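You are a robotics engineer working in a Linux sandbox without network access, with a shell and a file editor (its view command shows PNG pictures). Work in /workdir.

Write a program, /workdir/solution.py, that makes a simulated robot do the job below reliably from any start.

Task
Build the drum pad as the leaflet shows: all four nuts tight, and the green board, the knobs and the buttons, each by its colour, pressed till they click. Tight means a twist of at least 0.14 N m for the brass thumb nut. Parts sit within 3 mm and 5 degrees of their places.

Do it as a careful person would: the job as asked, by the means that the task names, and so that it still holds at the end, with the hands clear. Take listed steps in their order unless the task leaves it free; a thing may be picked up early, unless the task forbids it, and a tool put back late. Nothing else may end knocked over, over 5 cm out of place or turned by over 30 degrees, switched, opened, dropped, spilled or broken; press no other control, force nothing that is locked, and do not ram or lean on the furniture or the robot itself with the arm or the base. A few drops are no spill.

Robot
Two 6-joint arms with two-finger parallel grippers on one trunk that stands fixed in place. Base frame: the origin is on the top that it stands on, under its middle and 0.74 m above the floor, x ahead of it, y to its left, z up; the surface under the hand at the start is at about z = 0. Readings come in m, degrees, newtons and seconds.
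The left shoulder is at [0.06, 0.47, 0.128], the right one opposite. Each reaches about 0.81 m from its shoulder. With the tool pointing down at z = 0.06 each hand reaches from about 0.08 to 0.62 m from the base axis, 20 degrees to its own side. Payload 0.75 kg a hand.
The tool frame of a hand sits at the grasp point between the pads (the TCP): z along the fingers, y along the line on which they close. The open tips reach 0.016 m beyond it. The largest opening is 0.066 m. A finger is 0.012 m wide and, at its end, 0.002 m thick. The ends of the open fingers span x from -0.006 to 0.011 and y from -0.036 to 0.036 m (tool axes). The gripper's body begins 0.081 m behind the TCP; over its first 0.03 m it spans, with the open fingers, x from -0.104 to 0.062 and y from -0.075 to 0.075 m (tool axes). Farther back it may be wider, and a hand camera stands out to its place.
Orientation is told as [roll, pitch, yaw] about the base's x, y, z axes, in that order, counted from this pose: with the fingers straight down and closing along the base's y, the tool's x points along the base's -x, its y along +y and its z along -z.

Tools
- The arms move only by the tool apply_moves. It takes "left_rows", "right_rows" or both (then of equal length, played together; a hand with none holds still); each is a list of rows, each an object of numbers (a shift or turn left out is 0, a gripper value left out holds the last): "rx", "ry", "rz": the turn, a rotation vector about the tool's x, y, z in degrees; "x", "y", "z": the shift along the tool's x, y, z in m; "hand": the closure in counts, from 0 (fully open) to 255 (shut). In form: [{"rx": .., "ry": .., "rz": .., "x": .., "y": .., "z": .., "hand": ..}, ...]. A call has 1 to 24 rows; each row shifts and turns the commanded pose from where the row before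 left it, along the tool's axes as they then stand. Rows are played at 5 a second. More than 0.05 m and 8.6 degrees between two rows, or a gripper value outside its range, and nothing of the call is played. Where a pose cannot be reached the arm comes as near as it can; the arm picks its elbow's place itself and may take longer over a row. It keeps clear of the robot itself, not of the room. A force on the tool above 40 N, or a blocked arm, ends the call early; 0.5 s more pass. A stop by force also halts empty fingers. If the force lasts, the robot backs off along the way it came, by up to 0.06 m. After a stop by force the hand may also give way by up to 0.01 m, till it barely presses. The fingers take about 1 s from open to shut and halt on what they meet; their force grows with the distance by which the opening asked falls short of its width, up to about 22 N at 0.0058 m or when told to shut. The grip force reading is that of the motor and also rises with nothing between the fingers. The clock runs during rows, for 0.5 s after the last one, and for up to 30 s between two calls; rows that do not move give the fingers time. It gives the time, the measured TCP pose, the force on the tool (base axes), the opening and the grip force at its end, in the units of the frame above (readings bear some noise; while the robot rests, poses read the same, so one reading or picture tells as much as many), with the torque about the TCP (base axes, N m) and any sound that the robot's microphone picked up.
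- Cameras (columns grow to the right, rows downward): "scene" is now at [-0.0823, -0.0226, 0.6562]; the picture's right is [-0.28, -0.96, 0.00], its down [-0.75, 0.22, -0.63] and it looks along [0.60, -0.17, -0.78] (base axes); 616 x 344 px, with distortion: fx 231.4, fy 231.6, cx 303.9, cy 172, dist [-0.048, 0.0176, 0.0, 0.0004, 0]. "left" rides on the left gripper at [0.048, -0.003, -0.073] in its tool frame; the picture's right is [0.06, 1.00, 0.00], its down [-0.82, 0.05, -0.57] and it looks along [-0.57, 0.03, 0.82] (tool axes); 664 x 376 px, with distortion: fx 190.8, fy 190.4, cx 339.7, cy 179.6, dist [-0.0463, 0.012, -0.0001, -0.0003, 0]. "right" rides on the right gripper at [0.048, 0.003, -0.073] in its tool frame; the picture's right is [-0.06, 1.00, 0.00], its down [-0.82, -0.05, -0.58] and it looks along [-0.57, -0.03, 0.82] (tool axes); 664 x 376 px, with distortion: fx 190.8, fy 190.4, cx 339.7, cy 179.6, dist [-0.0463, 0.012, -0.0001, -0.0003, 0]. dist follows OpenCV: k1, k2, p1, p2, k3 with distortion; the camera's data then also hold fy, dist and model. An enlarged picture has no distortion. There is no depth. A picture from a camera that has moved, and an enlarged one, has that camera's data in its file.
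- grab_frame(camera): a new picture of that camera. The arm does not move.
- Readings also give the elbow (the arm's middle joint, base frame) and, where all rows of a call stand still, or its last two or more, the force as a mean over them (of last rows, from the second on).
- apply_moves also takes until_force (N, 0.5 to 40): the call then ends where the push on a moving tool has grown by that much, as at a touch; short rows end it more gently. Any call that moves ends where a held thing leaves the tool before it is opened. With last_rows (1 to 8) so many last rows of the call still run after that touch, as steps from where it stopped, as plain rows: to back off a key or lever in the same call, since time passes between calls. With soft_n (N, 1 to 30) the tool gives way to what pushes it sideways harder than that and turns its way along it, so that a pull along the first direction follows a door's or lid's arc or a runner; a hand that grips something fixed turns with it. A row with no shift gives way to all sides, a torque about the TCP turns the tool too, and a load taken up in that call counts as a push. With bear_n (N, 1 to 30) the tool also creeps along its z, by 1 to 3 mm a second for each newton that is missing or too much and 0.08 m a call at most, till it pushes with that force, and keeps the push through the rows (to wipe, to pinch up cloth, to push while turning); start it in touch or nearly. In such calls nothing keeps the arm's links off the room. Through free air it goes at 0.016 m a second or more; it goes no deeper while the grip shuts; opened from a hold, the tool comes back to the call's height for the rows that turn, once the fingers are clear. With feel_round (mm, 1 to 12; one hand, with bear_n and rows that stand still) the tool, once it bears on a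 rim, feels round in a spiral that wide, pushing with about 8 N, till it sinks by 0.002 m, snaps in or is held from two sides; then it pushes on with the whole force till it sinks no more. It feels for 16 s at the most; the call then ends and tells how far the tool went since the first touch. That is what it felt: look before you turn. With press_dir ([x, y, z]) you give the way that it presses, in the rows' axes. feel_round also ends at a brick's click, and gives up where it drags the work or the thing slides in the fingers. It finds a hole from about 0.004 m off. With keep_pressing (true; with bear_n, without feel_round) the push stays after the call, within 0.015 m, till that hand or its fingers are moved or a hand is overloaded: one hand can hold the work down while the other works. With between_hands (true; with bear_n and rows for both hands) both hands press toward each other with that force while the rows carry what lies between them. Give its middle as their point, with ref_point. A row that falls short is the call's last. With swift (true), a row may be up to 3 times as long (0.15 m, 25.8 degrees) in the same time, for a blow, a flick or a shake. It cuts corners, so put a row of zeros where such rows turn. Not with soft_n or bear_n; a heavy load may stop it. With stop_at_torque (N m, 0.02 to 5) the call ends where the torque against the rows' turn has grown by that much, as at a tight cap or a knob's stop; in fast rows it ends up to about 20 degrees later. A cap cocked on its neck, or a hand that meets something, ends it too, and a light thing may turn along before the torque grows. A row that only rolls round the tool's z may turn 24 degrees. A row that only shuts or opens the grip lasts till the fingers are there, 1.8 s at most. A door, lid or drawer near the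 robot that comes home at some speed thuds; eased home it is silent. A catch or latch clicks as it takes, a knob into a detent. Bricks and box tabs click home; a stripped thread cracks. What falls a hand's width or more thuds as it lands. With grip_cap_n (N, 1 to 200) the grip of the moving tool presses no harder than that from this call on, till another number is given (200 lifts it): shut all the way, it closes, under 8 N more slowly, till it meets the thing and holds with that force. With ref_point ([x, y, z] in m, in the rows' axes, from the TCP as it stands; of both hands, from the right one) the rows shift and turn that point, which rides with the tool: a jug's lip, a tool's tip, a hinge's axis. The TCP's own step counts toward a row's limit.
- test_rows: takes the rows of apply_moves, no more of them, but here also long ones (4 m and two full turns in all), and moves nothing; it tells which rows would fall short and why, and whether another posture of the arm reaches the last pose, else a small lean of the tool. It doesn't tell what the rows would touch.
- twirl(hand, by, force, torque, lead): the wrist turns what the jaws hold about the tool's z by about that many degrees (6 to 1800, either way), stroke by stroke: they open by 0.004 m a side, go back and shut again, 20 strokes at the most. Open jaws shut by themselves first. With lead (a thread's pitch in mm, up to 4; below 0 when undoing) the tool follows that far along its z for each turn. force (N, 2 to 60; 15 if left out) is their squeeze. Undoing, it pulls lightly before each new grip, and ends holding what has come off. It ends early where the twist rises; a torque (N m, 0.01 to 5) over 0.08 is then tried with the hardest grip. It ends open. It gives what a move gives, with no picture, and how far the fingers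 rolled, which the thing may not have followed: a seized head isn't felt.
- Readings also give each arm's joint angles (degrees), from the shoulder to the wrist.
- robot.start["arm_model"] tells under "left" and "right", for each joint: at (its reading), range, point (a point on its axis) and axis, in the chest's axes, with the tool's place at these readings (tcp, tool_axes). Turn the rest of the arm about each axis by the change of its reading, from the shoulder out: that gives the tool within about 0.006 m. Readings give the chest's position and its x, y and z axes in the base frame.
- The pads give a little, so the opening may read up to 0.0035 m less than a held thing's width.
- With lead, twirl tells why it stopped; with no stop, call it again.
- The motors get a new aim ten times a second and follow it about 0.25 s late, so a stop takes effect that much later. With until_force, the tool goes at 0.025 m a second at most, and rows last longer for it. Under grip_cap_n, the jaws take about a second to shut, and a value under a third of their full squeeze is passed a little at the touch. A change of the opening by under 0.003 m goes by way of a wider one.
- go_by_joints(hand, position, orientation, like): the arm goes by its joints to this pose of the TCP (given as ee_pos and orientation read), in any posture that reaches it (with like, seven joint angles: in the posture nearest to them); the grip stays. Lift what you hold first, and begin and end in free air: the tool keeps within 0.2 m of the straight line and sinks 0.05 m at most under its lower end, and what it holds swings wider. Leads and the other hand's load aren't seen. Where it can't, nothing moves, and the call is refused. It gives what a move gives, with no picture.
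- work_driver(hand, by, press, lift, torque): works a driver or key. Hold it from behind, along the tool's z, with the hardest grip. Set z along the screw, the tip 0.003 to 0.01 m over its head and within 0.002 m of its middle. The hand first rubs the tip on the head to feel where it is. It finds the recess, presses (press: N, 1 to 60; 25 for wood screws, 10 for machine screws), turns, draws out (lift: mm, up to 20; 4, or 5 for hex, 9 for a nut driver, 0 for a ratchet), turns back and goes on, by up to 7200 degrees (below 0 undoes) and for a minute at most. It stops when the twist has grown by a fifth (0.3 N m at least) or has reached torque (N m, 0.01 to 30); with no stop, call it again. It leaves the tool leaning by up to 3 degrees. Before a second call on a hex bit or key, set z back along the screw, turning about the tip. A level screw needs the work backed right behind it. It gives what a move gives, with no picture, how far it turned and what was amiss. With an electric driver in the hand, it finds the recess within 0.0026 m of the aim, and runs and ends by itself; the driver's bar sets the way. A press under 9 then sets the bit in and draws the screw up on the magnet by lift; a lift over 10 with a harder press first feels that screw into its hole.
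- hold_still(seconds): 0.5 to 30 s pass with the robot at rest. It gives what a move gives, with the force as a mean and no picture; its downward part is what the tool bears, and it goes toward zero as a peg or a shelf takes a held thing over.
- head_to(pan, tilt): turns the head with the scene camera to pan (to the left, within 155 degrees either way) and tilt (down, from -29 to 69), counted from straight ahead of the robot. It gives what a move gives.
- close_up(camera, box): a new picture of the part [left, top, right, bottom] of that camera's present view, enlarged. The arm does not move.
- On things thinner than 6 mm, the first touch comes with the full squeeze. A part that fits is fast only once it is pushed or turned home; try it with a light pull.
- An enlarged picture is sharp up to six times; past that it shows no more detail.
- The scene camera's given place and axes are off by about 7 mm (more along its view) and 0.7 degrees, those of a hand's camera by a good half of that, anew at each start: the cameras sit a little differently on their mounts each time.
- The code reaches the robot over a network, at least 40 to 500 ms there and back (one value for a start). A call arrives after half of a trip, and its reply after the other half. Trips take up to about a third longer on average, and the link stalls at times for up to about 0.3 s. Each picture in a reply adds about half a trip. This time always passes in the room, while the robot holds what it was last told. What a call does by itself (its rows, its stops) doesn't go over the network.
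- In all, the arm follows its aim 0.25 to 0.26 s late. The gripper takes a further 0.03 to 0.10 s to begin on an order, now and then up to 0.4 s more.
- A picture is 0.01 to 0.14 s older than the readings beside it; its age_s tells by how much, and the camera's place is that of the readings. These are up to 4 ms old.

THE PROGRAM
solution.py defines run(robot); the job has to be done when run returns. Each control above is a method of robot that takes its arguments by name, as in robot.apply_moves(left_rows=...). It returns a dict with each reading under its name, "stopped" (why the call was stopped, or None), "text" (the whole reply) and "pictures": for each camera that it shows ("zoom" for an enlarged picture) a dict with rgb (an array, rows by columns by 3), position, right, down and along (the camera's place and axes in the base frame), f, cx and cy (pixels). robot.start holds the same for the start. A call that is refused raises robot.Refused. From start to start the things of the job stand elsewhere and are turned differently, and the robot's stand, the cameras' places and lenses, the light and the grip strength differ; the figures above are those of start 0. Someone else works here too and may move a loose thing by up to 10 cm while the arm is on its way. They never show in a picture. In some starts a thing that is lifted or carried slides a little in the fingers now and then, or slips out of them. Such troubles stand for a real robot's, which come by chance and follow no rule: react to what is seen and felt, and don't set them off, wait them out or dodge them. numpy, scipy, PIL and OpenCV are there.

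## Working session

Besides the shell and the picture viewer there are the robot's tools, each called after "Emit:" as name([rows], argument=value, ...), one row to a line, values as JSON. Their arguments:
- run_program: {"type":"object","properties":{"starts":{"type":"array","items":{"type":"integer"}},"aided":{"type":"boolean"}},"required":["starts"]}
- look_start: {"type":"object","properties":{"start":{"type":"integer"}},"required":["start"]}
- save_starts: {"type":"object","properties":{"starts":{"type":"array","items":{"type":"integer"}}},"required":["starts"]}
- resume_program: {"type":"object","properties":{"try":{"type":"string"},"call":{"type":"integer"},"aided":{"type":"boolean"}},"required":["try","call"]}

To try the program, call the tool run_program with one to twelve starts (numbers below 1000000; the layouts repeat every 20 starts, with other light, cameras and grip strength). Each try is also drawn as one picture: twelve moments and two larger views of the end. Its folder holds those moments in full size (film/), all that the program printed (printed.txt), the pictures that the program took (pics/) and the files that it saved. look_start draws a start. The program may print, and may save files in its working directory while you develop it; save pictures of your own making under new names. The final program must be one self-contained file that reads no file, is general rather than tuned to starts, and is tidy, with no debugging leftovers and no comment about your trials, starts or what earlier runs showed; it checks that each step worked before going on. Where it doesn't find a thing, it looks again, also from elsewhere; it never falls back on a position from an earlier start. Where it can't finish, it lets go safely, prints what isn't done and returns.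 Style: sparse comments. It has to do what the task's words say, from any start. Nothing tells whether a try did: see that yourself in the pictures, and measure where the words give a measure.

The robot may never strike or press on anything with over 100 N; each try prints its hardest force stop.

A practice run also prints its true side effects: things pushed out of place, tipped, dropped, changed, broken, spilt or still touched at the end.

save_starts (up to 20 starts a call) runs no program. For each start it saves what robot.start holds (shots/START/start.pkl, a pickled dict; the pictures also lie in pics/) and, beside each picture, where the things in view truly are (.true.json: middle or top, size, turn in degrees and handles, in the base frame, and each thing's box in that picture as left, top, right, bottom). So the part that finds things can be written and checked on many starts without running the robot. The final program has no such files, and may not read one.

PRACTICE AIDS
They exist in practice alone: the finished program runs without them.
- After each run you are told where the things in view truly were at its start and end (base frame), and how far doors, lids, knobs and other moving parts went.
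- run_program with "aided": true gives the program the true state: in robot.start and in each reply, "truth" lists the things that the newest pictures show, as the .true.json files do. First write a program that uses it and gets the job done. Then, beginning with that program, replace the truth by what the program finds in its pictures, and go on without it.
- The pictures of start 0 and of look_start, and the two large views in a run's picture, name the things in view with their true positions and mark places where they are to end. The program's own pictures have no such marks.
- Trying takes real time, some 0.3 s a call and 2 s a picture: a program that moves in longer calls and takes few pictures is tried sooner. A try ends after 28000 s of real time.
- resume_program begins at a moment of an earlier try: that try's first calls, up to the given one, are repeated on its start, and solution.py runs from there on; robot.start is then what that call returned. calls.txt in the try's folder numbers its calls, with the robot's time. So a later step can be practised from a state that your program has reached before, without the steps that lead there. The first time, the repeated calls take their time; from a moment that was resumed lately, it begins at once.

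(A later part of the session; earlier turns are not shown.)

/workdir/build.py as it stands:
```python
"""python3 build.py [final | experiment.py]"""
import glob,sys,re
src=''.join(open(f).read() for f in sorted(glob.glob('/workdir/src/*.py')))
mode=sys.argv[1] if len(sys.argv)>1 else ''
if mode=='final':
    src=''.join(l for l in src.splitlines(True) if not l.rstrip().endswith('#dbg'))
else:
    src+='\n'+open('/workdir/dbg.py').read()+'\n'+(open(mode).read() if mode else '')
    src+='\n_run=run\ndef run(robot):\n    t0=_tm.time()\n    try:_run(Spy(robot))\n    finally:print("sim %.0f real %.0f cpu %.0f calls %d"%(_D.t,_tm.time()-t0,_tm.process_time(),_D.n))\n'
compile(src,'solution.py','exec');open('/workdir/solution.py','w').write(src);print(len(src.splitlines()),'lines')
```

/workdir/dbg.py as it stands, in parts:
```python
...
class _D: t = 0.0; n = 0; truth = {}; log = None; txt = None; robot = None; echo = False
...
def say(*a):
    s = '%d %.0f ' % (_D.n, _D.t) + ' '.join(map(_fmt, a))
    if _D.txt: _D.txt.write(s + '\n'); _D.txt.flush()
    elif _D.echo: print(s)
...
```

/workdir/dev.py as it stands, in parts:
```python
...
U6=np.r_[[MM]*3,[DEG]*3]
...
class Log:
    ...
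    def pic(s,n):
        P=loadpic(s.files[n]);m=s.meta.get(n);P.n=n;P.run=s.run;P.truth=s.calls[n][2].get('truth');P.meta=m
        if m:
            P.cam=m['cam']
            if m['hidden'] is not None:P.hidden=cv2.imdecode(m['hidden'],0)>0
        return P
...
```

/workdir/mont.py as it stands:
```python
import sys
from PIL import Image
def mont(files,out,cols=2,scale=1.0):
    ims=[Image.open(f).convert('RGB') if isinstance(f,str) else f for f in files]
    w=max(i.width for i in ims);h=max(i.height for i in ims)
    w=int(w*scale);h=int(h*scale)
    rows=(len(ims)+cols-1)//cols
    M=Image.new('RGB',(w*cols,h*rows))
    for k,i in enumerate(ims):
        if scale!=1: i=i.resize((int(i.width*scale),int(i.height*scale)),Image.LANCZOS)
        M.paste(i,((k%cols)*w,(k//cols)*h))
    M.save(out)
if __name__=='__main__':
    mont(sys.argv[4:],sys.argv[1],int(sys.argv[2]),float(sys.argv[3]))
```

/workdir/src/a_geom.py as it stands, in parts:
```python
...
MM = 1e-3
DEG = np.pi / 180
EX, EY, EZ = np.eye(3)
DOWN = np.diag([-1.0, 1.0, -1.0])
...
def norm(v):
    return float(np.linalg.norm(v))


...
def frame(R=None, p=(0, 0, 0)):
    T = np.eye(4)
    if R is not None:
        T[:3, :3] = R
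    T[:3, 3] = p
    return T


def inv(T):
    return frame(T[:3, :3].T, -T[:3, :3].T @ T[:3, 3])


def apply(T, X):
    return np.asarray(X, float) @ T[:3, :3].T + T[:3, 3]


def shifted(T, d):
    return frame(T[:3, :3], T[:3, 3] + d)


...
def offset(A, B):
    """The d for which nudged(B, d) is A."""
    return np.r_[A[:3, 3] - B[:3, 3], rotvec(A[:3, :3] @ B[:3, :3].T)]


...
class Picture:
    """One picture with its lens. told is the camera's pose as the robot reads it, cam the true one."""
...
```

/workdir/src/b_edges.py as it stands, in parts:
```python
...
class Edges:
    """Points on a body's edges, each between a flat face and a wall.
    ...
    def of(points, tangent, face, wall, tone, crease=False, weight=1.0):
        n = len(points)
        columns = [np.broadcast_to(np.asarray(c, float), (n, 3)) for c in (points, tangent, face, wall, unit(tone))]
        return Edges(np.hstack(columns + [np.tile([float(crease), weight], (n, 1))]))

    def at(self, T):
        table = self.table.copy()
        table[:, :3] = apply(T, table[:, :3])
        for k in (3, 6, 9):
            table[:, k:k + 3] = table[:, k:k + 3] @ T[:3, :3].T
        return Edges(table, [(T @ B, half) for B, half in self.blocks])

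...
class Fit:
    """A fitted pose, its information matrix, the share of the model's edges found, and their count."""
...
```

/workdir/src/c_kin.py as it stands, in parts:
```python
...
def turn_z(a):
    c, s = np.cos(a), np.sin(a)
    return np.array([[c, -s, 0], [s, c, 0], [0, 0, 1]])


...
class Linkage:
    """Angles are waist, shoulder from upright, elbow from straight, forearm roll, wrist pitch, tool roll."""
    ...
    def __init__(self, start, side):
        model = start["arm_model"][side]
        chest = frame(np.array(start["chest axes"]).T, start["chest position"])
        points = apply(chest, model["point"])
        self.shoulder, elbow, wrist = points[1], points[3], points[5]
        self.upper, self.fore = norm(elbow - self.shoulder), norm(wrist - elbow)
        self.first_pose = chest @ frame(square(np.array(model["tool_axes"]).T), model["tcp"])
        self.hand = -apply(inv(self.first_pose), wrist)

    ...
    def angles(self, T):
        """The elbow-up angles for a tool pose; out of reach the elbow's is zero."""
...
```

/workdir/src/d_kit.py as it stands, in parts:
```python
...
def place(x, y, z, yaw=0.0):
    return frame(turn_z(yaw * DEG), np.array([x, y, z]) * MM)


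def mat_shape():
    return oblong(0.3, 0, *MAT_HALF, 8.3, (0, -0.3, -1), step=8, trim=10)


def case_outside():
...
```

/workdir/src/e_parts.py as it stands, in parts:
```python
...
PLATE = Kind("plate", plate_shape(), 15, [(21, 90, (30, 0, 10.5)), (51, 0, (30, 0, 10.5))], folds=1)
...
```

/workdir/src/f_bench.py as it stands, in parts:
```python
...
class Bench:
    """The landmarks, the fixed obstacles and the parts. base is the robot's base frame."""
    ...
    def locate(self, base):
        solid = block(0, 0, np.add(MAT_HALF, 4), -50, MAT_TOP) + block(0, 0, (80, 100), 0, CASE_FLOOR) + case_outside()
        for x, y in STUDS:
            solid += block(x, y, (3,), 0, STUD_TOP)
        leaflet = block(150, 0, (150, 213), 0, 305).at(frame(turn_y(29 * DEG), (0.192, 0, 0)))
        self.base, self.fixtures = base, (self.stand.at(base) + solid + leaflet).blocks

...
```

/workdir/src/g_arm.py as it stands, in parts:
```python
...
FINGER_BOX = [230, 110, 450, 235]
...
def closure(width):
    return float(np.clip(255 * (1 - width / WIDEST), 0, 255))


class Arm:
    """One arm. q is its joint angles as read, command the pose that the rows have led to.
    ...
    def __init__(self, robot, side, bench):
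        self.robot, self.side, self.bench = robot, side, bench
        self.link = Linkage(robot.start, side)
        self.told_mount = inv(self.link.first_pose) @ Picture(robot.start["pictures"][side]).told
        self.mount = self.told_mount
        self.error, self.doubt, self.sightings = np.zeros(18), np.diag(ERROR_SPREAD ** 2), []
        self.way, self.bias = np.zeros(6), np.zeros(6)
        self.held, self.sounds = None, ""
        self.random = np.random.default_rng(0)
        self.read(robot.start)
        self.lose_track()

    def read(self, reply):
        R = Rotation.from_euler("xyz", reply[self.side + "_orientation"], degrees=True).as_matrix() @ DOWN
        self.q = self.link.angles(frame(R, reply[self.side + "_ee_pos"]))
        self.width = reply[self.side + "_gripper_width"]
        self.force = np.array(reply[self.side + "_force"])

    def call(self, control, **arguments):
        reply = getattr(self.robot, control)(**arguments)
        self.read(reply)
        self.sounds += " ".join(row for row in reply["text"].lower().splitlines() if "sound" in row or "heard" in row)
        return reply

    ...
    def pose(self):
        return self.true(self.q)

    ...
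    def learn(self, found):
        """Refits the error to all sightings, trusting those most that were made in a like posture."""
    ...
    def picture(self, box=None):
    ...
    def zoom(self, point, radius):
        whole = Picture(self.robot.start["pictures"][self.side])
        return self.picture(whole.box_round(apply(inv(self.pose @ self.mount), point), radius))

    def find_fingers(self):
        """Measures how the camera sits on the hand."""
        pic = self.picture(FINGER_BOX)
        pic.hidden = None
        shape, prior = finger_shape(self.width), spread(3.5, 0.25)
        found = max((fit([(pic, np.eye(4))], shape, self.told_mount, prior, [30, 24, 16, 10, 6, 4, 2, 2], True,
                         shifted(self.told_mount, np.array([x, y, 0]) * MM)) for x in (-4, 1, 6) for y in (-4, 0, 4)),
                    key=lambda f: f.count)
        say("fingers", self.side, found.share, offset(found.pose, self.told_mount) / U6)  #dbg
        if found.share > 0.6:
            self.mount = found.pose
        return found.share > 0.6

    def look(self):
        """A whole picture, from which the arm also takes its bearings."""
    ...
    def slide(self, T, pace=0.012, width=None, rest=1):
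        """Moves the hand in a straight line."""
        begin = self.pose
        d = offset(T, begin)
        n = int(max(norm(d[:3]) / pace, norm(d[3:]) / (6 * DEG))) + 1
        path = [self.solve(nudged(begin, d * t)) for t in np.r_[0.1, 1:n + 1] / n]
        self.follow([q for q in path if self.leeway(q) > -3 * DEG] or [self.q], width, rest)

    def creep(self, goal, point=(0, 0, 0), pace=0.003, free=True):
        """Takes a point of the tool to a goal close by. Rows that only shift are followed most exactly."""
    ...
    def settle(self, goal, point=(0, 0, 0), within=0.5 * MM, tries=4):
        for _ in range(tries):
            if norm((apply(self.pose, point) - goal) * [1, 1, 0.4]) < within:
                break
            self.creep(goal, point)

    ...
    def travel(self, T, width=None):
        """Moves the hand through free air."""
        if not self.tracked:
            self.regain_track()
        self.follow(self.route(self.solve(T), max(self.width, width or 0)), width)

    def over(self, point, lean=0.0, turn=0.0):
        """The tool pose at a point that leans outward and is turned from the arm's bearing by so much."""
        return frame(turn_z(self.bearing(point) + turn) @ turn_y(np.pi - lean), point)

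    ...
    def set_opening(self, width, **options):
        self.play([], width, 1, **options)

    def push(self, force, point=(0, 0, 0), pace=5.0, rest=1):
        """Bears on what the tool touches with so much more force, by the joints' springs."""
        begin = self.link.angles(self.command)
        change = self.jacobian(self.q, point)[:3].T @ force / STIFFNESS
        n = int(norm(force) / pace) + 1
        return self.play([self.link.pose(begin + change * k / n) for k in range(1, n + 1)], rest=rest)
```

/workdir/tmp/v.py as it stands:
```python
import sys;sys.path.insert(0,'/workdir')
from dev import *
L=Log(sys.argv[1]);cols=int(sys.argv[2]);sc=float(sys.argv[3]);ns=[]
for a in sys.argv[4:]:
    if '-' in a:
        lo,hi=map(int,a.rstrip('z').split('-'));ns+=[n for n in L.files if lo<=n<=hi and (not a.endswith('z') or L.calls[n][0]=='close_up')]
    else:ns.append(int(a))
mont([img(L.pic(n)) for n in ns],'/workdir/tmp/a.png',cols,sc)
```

```bash
cd /workdir; grep -v -e ' look ' runs/010_start14/say.txt | awk '$1<62 || $1>82' | cut -c1-330 | sed 's/   */ /g'
```

```text
8 7 kit 0.90 [340.0 45.0 0.0] [-4.4 -0.3 4.8 -0.2 -0.1 0.0]
11 13 fingers left 0.87 [0.3 0.7 -4.7 0.2 -0.1 -0.5]
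22 34 fingers right 0.89 [-1.8 1.1 1.9 0.0 -0.1 0.1]
33 51 located board 0.85 [0.1 1.0 -0.0 0.0 -0.0 -0.5]
34 54 slid [0.5 -1.5 2.3 0.1 0.0 -0.1]
35 55 creep [-0.5 1.5 -2.3] miss [-0.5 0.4 -0.9]
36 56 closed 19.00 [-0.6 1.1 -0.6 0.2 0.1 -0.1]
38 58 in hand 0.79 [-0.0 0.5 0.2 -0.1 0.2 0.3] [3.7 -0.2 11.3] 19.00
38 58 q [53.9 54.4 44.1 16.2 64.1 -38.5]
41 62 in hand 0.80 [0.2 -0.1 -0.6 0.4 0.0 -0.0] [4.0 -0.2 10.7] 19.00
42 64 slid [1.7 -0.5 -0.9 -0.2 -0.2 -0.1]
43 66 creep [-1.8 0.6 -2.6] miss [0.4 -0.7 -0.6]
44 67 creep [-0.4 0.7 0.6] miss [-0.2 -0.6 -0.6]
45 69 creep [0.2 0.6 0.6] miss [0.0 0.2 0.3]
47 71 creep [0.6 -0.6 -4.0] miss [0.3 1.2 2.2]
47 71 at [0.3 1.2 8.2] [-3.3 -4.8 0.6]
48 72 creep [-0.3 -1.2 -5.2] miss [0.2 0.5 1.5]
48 72 at [0.2 0.5 4.5] [4.6 5.5 1.3]
49 74 > apply_moves heard: snap
49 74 creep [-0.2 -0.5 -7.5] miss [0.7 -0.0 3.5]
49 74 at [0.7 -0.0 0.5] [-0.4 -0.2 3.6]
50 75 push [0.6 0.1 0.4] [1.4 2.0 8.6]
51 77 push [0.5 0.1 0.3] [2.4 4.0 14.5]
52 78 push [0.5 0.2 0.2] [8.1 7.7 18.4]
53 79 push [0.5 0.2 0.1] [5.3 6.2 21.7]
54 81 push [0.4 -0.3 -1.0] [3.5 6.7 24.7]
56 82 in hand 0.86 [-0.8 0.0 -0.7 0.1 0.5 0.0] [3.1 -0.2 10.0] 19.00
56 82 ends [-0.1 0.4 0.7] 0.18
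59 86 TRUTH encoder board ([array([36., 0., 49.])], [(90.0, 0)])
83 119 TRUTH speaker ([array([ 82., -300., 17.])], [(-82.0, 0)])
86 123 located battery 0.68 [0.5 0.1 0.2 -0.1 0.4 -0.2]
87 126 slid [-1.4 0.2 3.9 0.2 0.2 0.2]
88 127 creep [1.4 -0.2 -3.9] miss [-0.7 0.2 -1.8]
89 129 creep [0.7 -0.2 1.8] miss [0.7 0.9 0.6]
90 130 closed 25.00 [1.4 0.4 0.6 -0.4 0.3 -0.3]
92 132 in hand 0.88 [-0.4 -0.0 0.4 0.5 -0.4 0.2] [4.1 -0.0 12.6] 25.00
92 132 q [59.0 43.1 63.6 11.7 60.2 -32.8]
95 138 in hand 0.84 [0.3 0.1 -0.4 -0.2 0.2 0.0] [4.4 -0.0 12.3] 25.00
96 140 slid [-0.3 -0.2 -0.5 -0.1 0.4 0.0]
97 142 creep [0.5 0.2 -3.0] miss [-0.4 0.3 -0.7]
98 143 creep [0.4 -0.3 0.7] miss [-0.5 0.3 -1.0]
99 145 creep [0.5 -0.3 1.0] miss [-0.6 0.3 -0.9]
100 146 creep [0.6 -0.3 0.9] miss [-0.7 0.2 -1.1]
102 148 creep [1.4 -0.4 -2.6] miss [-0.2 0.2 1.6]
102 148 at [-0.2 0.2 6.6] [-0.3 -1.2 1.6]
103 150 creep [0.2 -0.2 -4.1] miss [-0.1 0.4 1.8]
103 150 at [-0.1 0.4 4.3] [-0.7 0.1 1.7]
104 151 creep [0.1 -0.4 -7.3] miss [0.2 -0.1 3.8]
104 151 at [0.2 -0.1 0.8] [0.2 0.4 5.0]
105 151 in hand 0.91 [0.2 0.1 -0.4 -0.0 0.2 -0.0] [4.5 0.0 11.9] 25.00
105 151 ends [-0.3 -0.0 1.4] 0.57
108 155 TRUTH battery ([array([-30., -38., 29.])], [(-90.0, 0)])
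112 164 located plate 0.82 [0.5 1.5 -0.3 -0.4 -0.1 0.1]
113 167 slid [-0.2 -0.2 3.4 0.2 -0.2 0.3]
114 169 creep [0.2 0.2 -3.4] miss [-0.6 -0.6 -1.2]
115 170 creep [0.6 0.6 1.2] miss [0.4 -0.6 0.9]
116 171 closed 21.40 [-0.1 -0.4 0.8 0.2 0.9 0.2]
118 173 in hand 0.72 [0.3 -0.2 -0.3 0.0 0.0 0.3] [3.8 0.1 12.3] 21.40
118 173 q [-47.8 37.4 67.8 -16.2 62.8 47.0]
121 176 in hand 0.69 [0.0 -0.0 0.0 -0.0 0.1 -0.1] [3.8 0.0 12.3] 21.40
122 179 slid [0.5 0.7 0.1 0.1 0.2 0.2]
123 180 creep [-0.4 -0.7 -3.7] miss [-0.3 0.8 -1.8]
124 182 creep [0.3 -0.8 1.8] miss [0.4 0.0 -0.8]
126 184 creep [-1.4 0.3 -2.8] miss [0.5 -0.1 2.3]
126 184 at [0.5 -0.1 13.3] [4.7 -3.3 1.2]
127 185 creep [-0.5 0.1 -7.8] miss [0.9 -0.1 5.9]
127 185 at [0.9 -0.1 11.4] [1.0 -0.2 9.4]
128 188 creep [-0.9 0.1 -14.4] miss [1.0 -0.2 14.1]
128 188 at [1.0 -0.2 11.1] [-2.1 3.3 13.2]
129 189 push [1.0 -0.1 10.9] [-4.1 4.3 17.7]
131 190 in hand 0.79 [-0.0 0.0 -0.0 -0.4 -0.1 -0.1] [3.9 0.0 12.0] 21.40
131 190 ends [1.9 -0.3 10.4] 0.27
134 194 TRUTH top plate ([array([ 1., -1., 63.])], [(-90.0, 0)])
138 203 located green button 0.84 [-0.5 1.2 -0.5 -0.1 -0.1 0.1]
139 206 slid [-0.9 -0.8 3.5 -0.0 -0.1 0.2]
140 208 creep [0.9 0.8 -3.5] miss [0.2 1.0 -0.5]
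141 209 creep [-0.2 -1.0 0.5] miss [0.5 0.5 1.1]
142 210 closed 27.80 [1.0 0.3 1.3 -1.0 0.3 -0.0]
144 212 in hand 0.76 [-0.1 -0.8 0.3 0.2 -0.2 -0.0] [3.8 -0.0 13.3] 27.80
144 212 q [60.7 46.4 51.2 4.6 62.6 -2.3]
147 215 in hand 0.76 [0.2 0.0 0.0 -0.0 0.3 -0.0] [3.9 -0.0 13.3] 27.80
148 218 slid [-0.4 0.1 0.3 -0.0 -0.1 -0.2]
149 219 creep [0.3 -0.0 -3.8] miss [-0.6 -0.8 0.4]
150 221 creep [0.6 0.8 -0.4] miss [0.7 1.2 -1.0]
151 222 creep [-0.7 -1.2 1.0] miss [-0.4 0.1 0.3]
153 224 creep [0.9 -0.4 -4.3] miss [-0.0 -0.4 -0.9]
153 224 at [-0.0 -0.4 13.1] [2.3 7.4 1.4]
154 226 creep [0.0 0.4 -6.1] miss [0.9 1.2 3.5]
154 226 at [0.9 1.2 10.5] [-1.2 -2.4 1.3]
155 228 > apply_moves heard: snap
155 228 creep [-0.9 -1.2 -13.5] miss [0.7 1.1 3.1]
155 228 at [0.7 1.1 0.1] [0.6 2.6 2.9]
156 229 push [0.5 1.0 -0.1] [-0.1 1.2 7.1]
157 231 push [0.2 0.0 -0.2] [2.4 3.7 12.1]
158 232 push [-0.4 -0.8 -0.7] [2.9 5.4 18.8]
159 233 push [-0.7 -1.3 -0.9] [3.1 5.5 21.7]
160 235 push [-0.8 -1.3 -1.0] [4.3 10.2 26.4]
161 236 > apply_moves heard: pop
162 236 in hand 0.58 [-1.0 -0.1 -0.5 0.2 -1.2 -0.1] [3.3 -0.0 12.7] 27.80
162 236 ends [-0.5 -0.1 0.4] 0.60
165 240 TRUTH green arcade ([array([-4., -1., 56.])], [(-20.0, 0)])
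168 243 located knob 0.72 [-0.7 1.3 -0.0 0.1 -0.1 -0.7]
169 246 slid [0.6 -1.5 3.3 -0.3 -0.1 -0.1]
170 247 creep [-0.6 1.5 -3.3] miss [0.6 0.2 -0.3]
171 248 closed 20.00 [0.0 -0.4 -1.3 -0.3 0.0 -0.5]
173 250 in hand 0.76 [0.4 -0.3 -0.2 0.2 0.1 -0.1] [2.7 0.0 10.7] 20.00
173 250 q [54.8 44.1 54.6 3.3 65.7 1.6]
176 253 in hand 0.54 [-0.0 -0.1 0.3 0.2 0.2 -0.1] [2.6 -0.1 11.0] 20.00
177 256 slid [0.7 -1.5 -0.0 -0.1 0.1 -0.3]
178 257 creep [-0.7 1.5 -3.5] miss [-0.1 -1.0 -1.2]
179 258 creep [0.1 1.0 1.2] miss [0.9 0.6 2.2]
180 260 creep [-0.9 -0.6 -2.2] miss [0.7 0.1 0.7]
181 261 creep [-0.7 -0.1 -0.7] miss [-0.3 0.7 0.8]
183 263 creep [0.6 -1.0 -4.6] miss [-0.2 0.1 -0.4]
183 263 at [-0.2 0.1 9.6] [1.5 2.2 1.8]
184 265 creep [0.2 -0.1 -4.6] miss [-0.2 0.1 -0.1]
184 265 at [-0.2 0.1 4.9] [0.6 1.6 1.3]
185 266 > apply_moves heard: snap, pop
185 266 creep [0.2 -0.1 -7.9] miss [0.6 0.4 4.9]
185 266 at [0.6 0.4 1.9] [-5.2 -9.0 5.9]
186 268 push [0.7 0.5 1.9] [-3.4 -8.2 12.1]
187 269 push [0.7 0.7 0.2] [-0.3 -0.5 16.7]
188 270 push [0.2 0.5 -4.2] [-2.1 -3.0 16.4]
189 272 push [0.1 0.5 -4.3] [5.9 7.5 24.8]
190 273 push [-0.2 0.2 -4.5] [0.3 -0.2 26.3]
192 275 in hand 0.10 [-1.4 0.9 0.1 -0.0 0.7 0.0] [1.1 0.8 11.1] 19.40
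192 275 ends [-0.5 2.4 -3.2] 1.77
195 278 TRUTH knob ([array([ 36., -52., 68.]), array([ -27., -219., 18.])], [(-22.0, 0), (106.0, 0)])
198 282 located nut 0.62 [-0.5 0.0 -0.2 -0.1 0.0 -0.0]
199 284 slid [1.7 0.7 4.1 -0.0 0.2 -0.2]
200 286 creep [-1.7 -0.7 -4.1] miss [-0.3 -0.2 0.1]
201 287 closed 20.90 [-0.1 0.4 -0.2 -0.8 0.0 -0.1]
203 289 in hand 0.71 [0.4 0.1 0.9 0.2 0.0 0.0] [0.5 -0.0 11.7] 20.90
203 289 q [62.6 38.5 63.6 3.6 77.5 2.3]
206 292 in hand 0.69 [-0.4 0.0 0.4 -0.2 -0.7 -0.0] [0.3 -0.0 12.0] 20.90
207 294 slid [-0.3 0.2 0.4 -0.0 0.1 -0.3]
208 296 creep [0.3 -0.1 -3.9] miss [-0.3 -0.4 -0.6]
209 297 creep [0.3 0.4 0.6] miss [-0.3 -0.6 -0.9]
210 299 creep [0.3 0.6 0.9] miss [0.8 0.7 0.2]
211 300 creep [-0.8 -0.7 -0.2] miss [0.1 -0.1 0.4]
213 302 creep [0.2 -0.5 -3.9] miss [0.4 0.4 1.5]
213 302 at [0.4 0.4 3.8] [1.9 4.8 1.5]
214 303 creep [-0.4 -0.4 -2.7] miss [0.3 0.1 1.1]
214 303 at [0.3 0.1 2.2] [1.6 3.6 1.3]
215 305 creep [-0.3 -0.1 -5.2] miss [-0.1 0.5 3.1]
215 305 at [-0.1 0.5 0.1] [-3.4 -6.6 4.8]
216 306 push [-0.1 0.6 0.0] [-2.6 -5.9 8.4]
218 307 in hand 0.65 [0.0 -0.1 0.1 0.3 -1.0 0.0] [0.5 -0.0 12.1] 20.90
218 307 ends [-0.5 0.9 0.1] 0.57
219 340 > twirl fingers rolled: 228.0 | strokes: 5 | stopped: the twist at the wrist rose to the torque asked for
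219 340 twirl [2.3 0.3 20.5] [62.6 40.6 63.8 3.2 77.1 129.1]
220 340 ([array([-194., 129., 7.]), array([-129., -18., 16.]), array([-202., -130., 7.]), array([-65., -85., 69.])], [(-96.0, 0), (-70.0, 0), (-4.0, 0), (150.0, 0)])
221 418 > twirl fingers rolled: 381.0 | strokes: 7
221 418 twirl [2.3 0.6 23.6] [62.8 40.9 62.7 2.9 78.4 146.7]
222 418 ([array([-194., 129., 7.]), array([-129., -18., 16.]), array([-202., -130., 7.]), array([-65., -85., 68.])], [(-96.0, 0), (-70.0, 0), (-4.0, 0), (104.0, 0)])
223 488 > twirl fingers rolled: 421.0 | strokes: 7
223 488 twirl [2.4 -0.2 19.9] [62.8 41.2 63.0 2.7 78.2 142.0]
224 488 ([array([-194., 129., 7.]), array([-129., -18., 16.]), array([-202., -130., 7.]), array([-65., -85., 67.])], [(-96.0, 0), (-70.0, 0), (-4.0, 0), (28.0, 0)])
227 492 TRUTH thumb nut ([array([-194., 129., 7.]), array([-129., -18., 16.]), array([-202., -130., 7.]), array([-65., -85., 67.])], [(-96.0, 0), (-70.0, 0), (-4.0, 0), (28.0, 0)])
```

```bash
cd /workdir; grep -e ' at ' -e '>' -e TRUTH -e ends -e push runs/010_start4/say.txt | cut -c1-150 | sed 's/   */ /g' | cut -d' ' -f1,3- | paste -sd';' ; cat > tmp/q.py <<'E'
import sys;sys.path.insert(0,'/workdir')
from dev import *
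for r in('010_start4','010_start14'):
  L=Log(r)
  for h in('left','right'):
    k=Linkage(L.start,h);rd=lambda r:frame(Rotation.from_euler('xyz',r[h+'_orientation'],degrees=True).as_matrix()@DOWN,r[h+'_ee_pos'])
    m0=inv(k.first_pose)@Picture(L.start['pictures'][h]).told;m1=inv(rd(L.start))@Picture(L.start['pictures'][h]).told
    D=np.array([offset(inv(rd(L.calls[n-1][2]))@L.pic(n).told,m0)/U6 for n in L.files if n in L.meta and L.meta[n]['side']==h and 't' in L.calls[n-1][2] and h+'_ee_pos' in L.calls[n-1][2]])
    print(h,k.hand/MM,m0[:3,3]/MM,offset(m1,m0)/U6,D.mean(0),D.std(0))
E
python3 tmp/q.py; python3 tmp/v.py 010_start14 5 .58 38 46 59 66 92 101 108 118 125 131 134 144 152 162 165 173 182 192 195 203 212 218 220 224 227
```

```text
46 at [-0.3 0.7 6.7] [-4.2 -4.7 -0.6];47 at [0.3 1.9 4.6] [-2.9 -3.8 2.4];48 > apply_moves heard: snap;48 at [-0.4 1.5 1.1] [-0.4 -2.2 11.2];49 push [-0.4 1.6 1.0] [-2.6 -2.6 12.1];50 push [-0.5 1.6 1.0] [1.9 1.8 19.5];51 push [-0.5 1.7 0.9] [1.5 1.3 23.7];52 push [-0.6 1.7 0.9] [2.3 3.1 28.5];53 push [-0.6 1.7 0.7] [1.8 1.6 28.5];55 ends [-0.4 0.2 0.9] 0.10;58 TRUTH encoder board ([array([36., 0., 49.])], [(-90.0, 0)]);76 at [0.3 1.1 6.1] [-1.2 -4.3 0.8];77 at [-0.2 0.3 2.3] [2.2 3.8 2.9];78 at [0.4 1.6 2.2] [-0.1 -0.8 6.6];79 ends [-0.6 0.2 2.7] 1.29;82 TRUTH speaker ([array([-30., 41., 29.])], [(24.0, 0)]);100 at [0.7 1.8 7.0] [-1.4 -1.7 0.3];101 at [-0.2 1.1 3.0] [0.5 3.1 1.0];102 at [0.3 1.9 0.8] [-1.0 0.1 8.9];103 ends [0.3 0.3 0.8] 0.41;106 TRUTH battery ([array([-30., -38., 29.])], [(90.0, 0)]);126 at [-0.1 0.4 7.1] [2.8 -4.9 0.3];127 at [-0.3 -0.2 5.1] [-3.8 7.0 -0.3];128 at [0.2 -1.5 1.2] [3.0 -4.3 9.3];129 push [0.1 -1.6 1.1] [-1.6 2.7 9.0];131 ends [-0.2 0.0 1.0] 0.32;134 TRUTH top plate ([array([-1., -1., 63.])], [(-90.0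, 0)]);151 at [-0.5 0.9 15.2] [0.7 -0.6 1.8];152 at [-1.1 0.6 6.3] [1.2 1.8 2.4];153 at [-0.4 2.2 2.0] [1.1 2.2 6.4];154 push [-0.5 2.3 1.9] [1.5 2.6 11.0];155 push [-1.2 0.7 1.7] [1.6 1.7 12.5];156 push [-1.3 0.6 1.5] [0.9 3.2 19.1];157 > apply_moves heard: snap;157 push [-1.3 0.5 1.4] [2.6 5.5 24.6];158 push [-1.3 0.2 1.3] [4.2 7.5 28.6];159 > apply_moves heard: pop;160 ends [-0.9 0.8 1.7] 0.99;163 TRUTH green arcade ([array([-5., -1., 57.])], [(-9.0, 0)]);182 at [0.3 1.4 11.2] [-1.4 -2.5 1.1];183 at [0.4 1.6 7.4] [-2.7 -2.2 1.5];184 > apply_moves heard: snap, pop;184 at [0.2 1.6 2.8] [-4.3 -3.8 6.9];185 push [0.5 2.0 2.7] [-3.8 -2.0 13.0];186 push [0.4 2.1 2.6] [-2.4 -2.9 15.9];187 push [-0.1 1.9 1.6] [-1.8 -1.5 19.6];188 push [-0.2 1.5 -0.2] [0.5 2.5 22.0];189 push [-0.7 -0.3 -4.0] [1.1 1.9 25.5];191 ends [-0.4 -0.8 -3.8] 1.76;194 TRUTH knob ([array([ 37., -52., 69.]), array([ 3., -245., 18.])], [(-22.0, 0), (-90.0, 0)]);212 at [0.3 0.5 3.6] [1.9 1.3 8.6];213 at [0.4 0.8 3.5] [2.6 0.1 9.5];214 at [-0.0 2.3 0.2] [1.3 2.7 4.3];215 push [-0.0 2.4 0.1] [2.1 3.6 13.2];217 ends [-0.4 1.5 0.1] 0.86;218 > twirl fingers rolled: 152.0 | strokes: 4;220 > twirl fingers rolled: 161.0 | strokes: 3;222 > twirl fingers rolled: 3.0 | strokes: 3;226 TRUTH thumb nut ([array([-117., 101., 16.]), array([-159., 34., 16.]), array([-221., -8., 7.]), array([-65., -85., 69.])], [(102.
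left [  0.04  -0.02 199.84] [ 47.02  -1.88 -73.31] [-0.01 -0.38  0.19  0.03  0.01 -0.02] [ 1.28 -0.33 -0.19  0.06 -0.03 -0.02] [0.38 0.23 0.15 0.04 0.05 0.03]
right [  0.02  -0.04 199.73] [ 46.87   2.29 -73.45] [-0.14 -0.12  0.04  0.05 -0.05  0.01] [ 1.02 -0.15  0.07 -0.01 -0.05  0.01] [0.48 0.44 0.19 0.04 0.04 0.03]
left [  0.09   0.05 199.74] [ 47.37  -3.64 -73.17] [ 0.26  0.01  0.14  0.01 -0.05 -0.01] [-0.31  0.84  0.15  0.05  0.02 -0.01] [0.18 0.33 0.18 0.03 0.02 0.03]
right [  0.07  -0.02 199.74] [ 48.21   2.8  -73.1 ] [ 0.1   0.1  -0.   -0.02  0.    0.03] [-0.11  0.5  -0.17  0.02 -0.05  0.01] [0.23 0.45 0.2  0.04 0.04 0.03]Traceback (most recent call last):
  File "/workdir/tmp/v.py", line 8, in <module>
    mont([img(L.pic(n)) for n in ns],'/workdir/tmp/a.png',cols,sc)
              ~~~~~^^^
  File "/workdir/dev.py", line 64, in pic
    P=loadpic(s.files[n]);m=s.meta.get(n);P.n=n;P.run=s.run;P.truth=s.calls[n][2].get('truth');P.meta=m
              ~~~~~~~^^^
KeyError: 66
```

View /workdir/tmp/a.png

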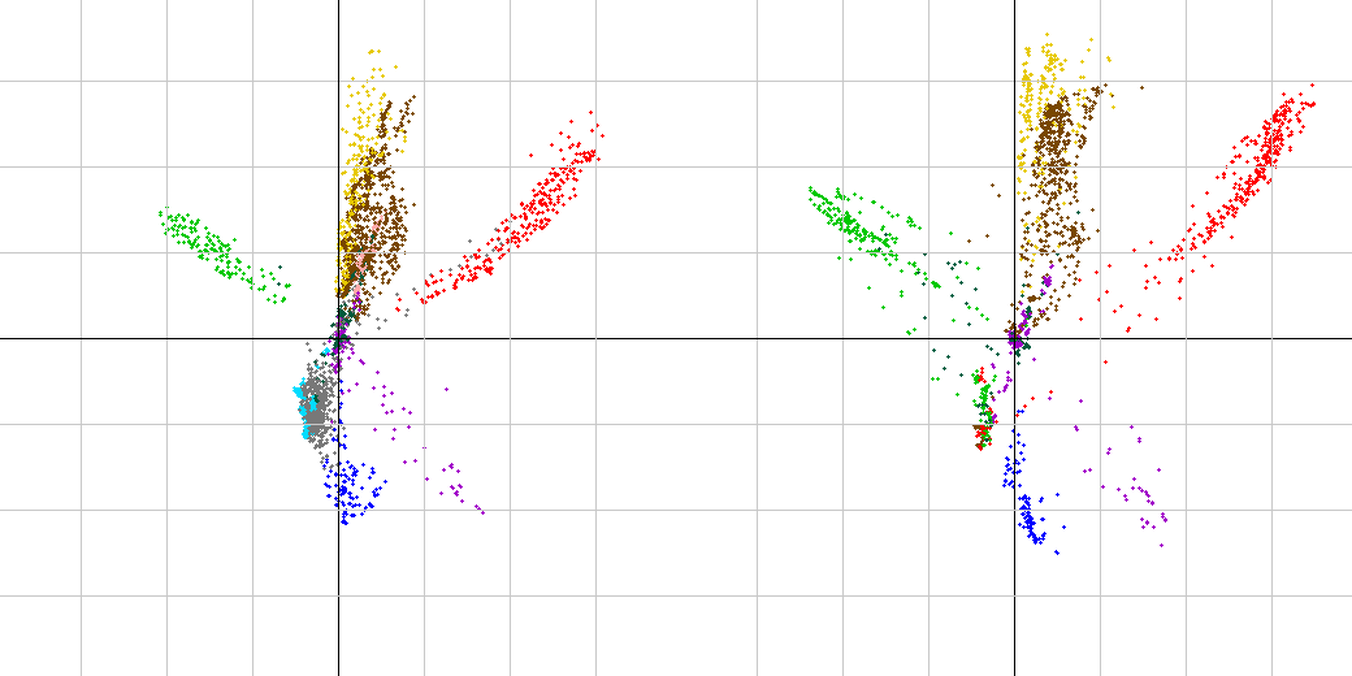

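```bash
cd /workdir; sed -i 's/for n in ns\]/for n in ns if n in L.files]/' tmp/v.py; python3 tmp/v.py 010_start14 5 .58 38 46 59 62 92 101 108 118 125 131 134 144 152 162 165 173 182 192 195 203 212 218 220 224 227
```

```text
(no output)
```

View /workdir/tmp/a.png

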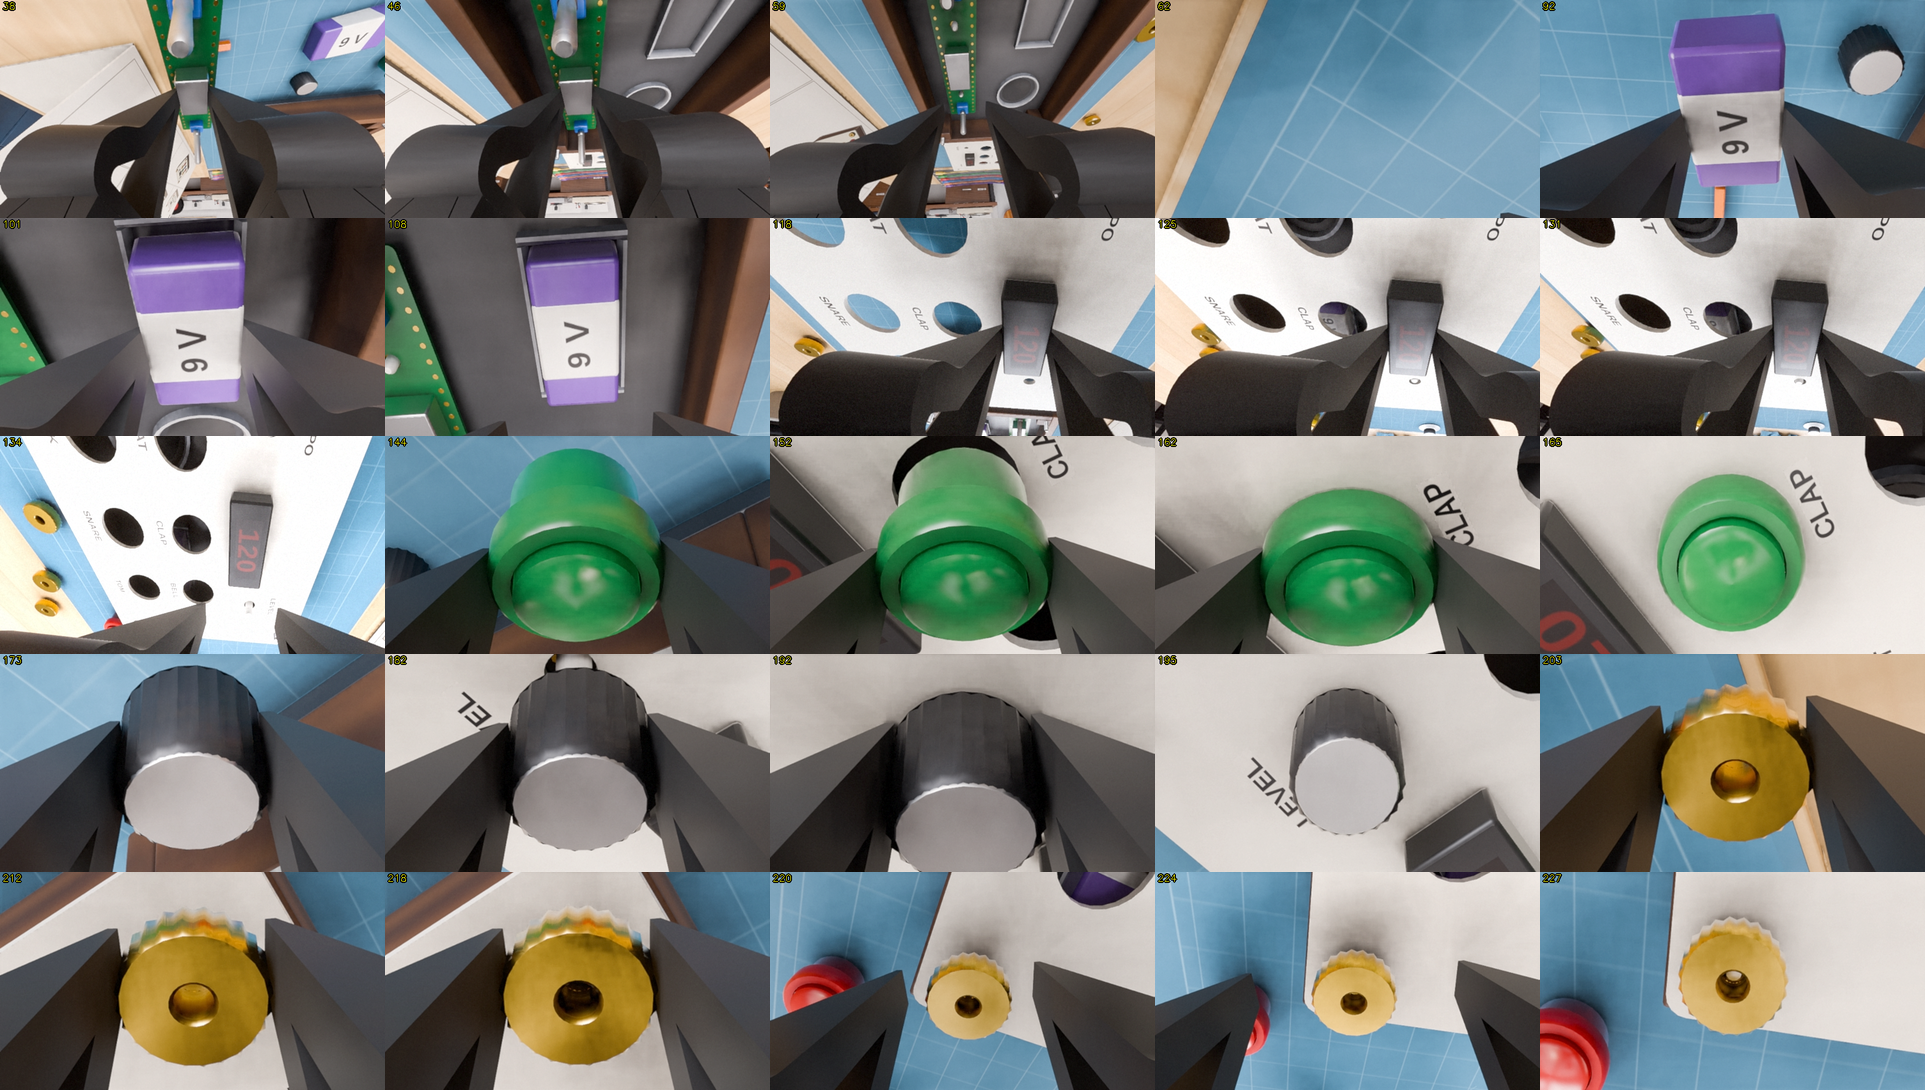

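```bash
cd /workdir; grep -n twirl runs/010_start14/calls.txt | head -1; grep -n twirl runs/010_start4/calls.txt | head -1; cut -d' ' -f4- runs/010_start14/calls.txt | sort | uniq -c; sed -n 18,26p runs/010_start14/calls.txt
python3 - <<'E'
p='/workdir/src/g_arm.py';s=open(p).read()
s=s.replace('''        pic = self.picture(FINGER_BOX)
        pic.hidden = None
''','''        self.call("hold_still", seconds=0.5)
        told = self.link.pose(self.q)
        pic = self.picture(FINGER_BOX)
        self.told_mount, pic.hidden = inv(told) @ pic.told, None
''')
s=s.replace('''        self.sounds += " ".join(row for row in reply["text"].lower().splitlines() if "sound" in row or "heard" in row)
''','''        for row in reply["text"].splitlines():
            if row.startswith("heard:"):
                self.sounds += [sound.strip() for sound in row[6:].split(",")]
''').replace('self.held, self.sounds = None, ""','self.held, self.sounds = None, []')
s=s.replace('''        self.force = np.array(reply[self.side + "_force"])
''','''        self.force = np.array(reply[self.side + "_force"])
        self.twist = -float(R[:, 2] @ reply[self.side + "_ft_torque"])
''')
open(p,'w').write(s)
p='/workdir/src/c_kin.py';s=open(p).read()
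s=s.replace("self.hand = -apply(inv(self.first_pose), wrist)","self.hand = EZ * norm(self.first_pose[:3, 3] - wrist)")
open(p,'w').write(s)
E
cat > exp/e3.py <<'E'
def run(robot):
    import sys;sys.path.insert(0,'/workdir');import dev
    s=_os.getcwd().split('start')[-1].split('_')[0];Lg=dev.Log('010_start'+s);now=robot.start;robot.start=Lg.start;c=Lg.of('truth')[0][2]
    n=min(k for k,v in Lg.calls.items() if v[0]=='twirl')-1;m=Lg.meta[n]
    bench=Bench([Linkage(robot.start,s).shoulder for s in('left','right')]);bench.locate(m['base'])
    bench.landmarks=mat_shape()+Edges(blocks=case_outside().blocks)+PLATE.shape.at(place(0,0,54.3))
    A=Arm(robot,'right',bench);A.mount=m['mount'];A.told_mount=inv(A.link.pose([v for k,v in Lg.of('move') if k<n][-1]['q']))@Lg.pic(n).told
    for k,v in sorted(Lg.meta.items()):
        if k<n and v['side']=='right' and v['found'] and v['found'][2]>.45:A.q=A.link.angles(Lg.pic(k).told@inv(A.told_mount));A.learn(Fit(*v['found']))
    A.read(Lg.calls[n-1][2]);A.command=[v for k,v in Lg.of('move') if k<n][-1]['command'];A.tracked=True
    def tr(name):return [(np.array(t['centre'])-c)/MM for t in _D.truth if name in t['name'] and t['centre'][2]>.05][0],[t['yaw'] for t in _D.truth if name in t['name'] and t['centre'][2]>.05]
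    def roll(to,pre=None,step=23.9,**k):
        d=to-A.link.angles(A.command)[5]/DEG;n=int(abs(d)/step)+1
        rows=([{'hand':closure(pre)}] if pre is not None else [])+[{'rz':d/n}]*n+[{'x':0}]*2
        r=A.call('apply_moves',right_rows=rows,**k);A.command=A.command@frame(turn_z(d*DEG))
        say('roll',A.pose[:3,3]/MM,'lag %.2f'%((A.link.angles(A.command)-A.q)[5]/DEG),'twist %.3f'%A.twist,A.width/MM,r['right_grip_force'],A.force)
    hi=0
    for i in range(9):
        roll(160,0,grip_cap_n=12 if hi==0 else 200);A.zoom(np.array([-.065,-.085,.066]),.02);say(*tr('nut'))
        if abs(A.twist)>.08:hi+=1
        if hi>=3:break
        roll(-160 if not hi else 100,.029)
    roll(0,.029)
    for a in(0,1,2,3,5,8,12,20):roll(a,0)
    A.set_opening(.032);A.slide(shifted(A.pose,EZ*.045))
    for name,p,lean in(('green arcade',(-5,0,69.5),20),('knob',(36,-52,77),15)):
        tip=np.array([-1.,0,16])*MM;p=np.array(p)*MM;T=A.over(p,lean*DEG)@frame(None,-tip)
        A.travel(shifted(T,EZ*.03),.04);A.look();A.slide(shifted(T,EZ*.004),width=0.,rest=3);A.settle(p+EZ*.002,tip,within=.001)
        A.creep(p-EZ*.002,tip,free=False)
        for i in range(5):A.push(-EZ*5,tip);say('push',(apply(A.pose,tip)-p)/MM,A.force)
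        A.zoom(p,.03);A.push(EZ*25,tip,10);A.slide(shifted(T,EZ*.04),width=.04);A.zoom(p,.03);say(*tr(name))
E
python3 build.py exp/e3.py
```

```text
219:219 339.7 s twirl
218:218 374.9 s twirl
    148 apply_moves
     49 close_up
      2 go_by_joints
     24 grab_frame
      1 head_to
      3 twirl
18 25.8 s apply_moves
19 26.1 s grab_frame
20 29.8 s apply_moves
21 33.8 s apply_moves
22 34.0 s close_up
23 36.4 s apply_moves
24 36.7 s grab_frame
25 39.9 s apply_moves
26 40.1 s grab_frame
1136 lines
```

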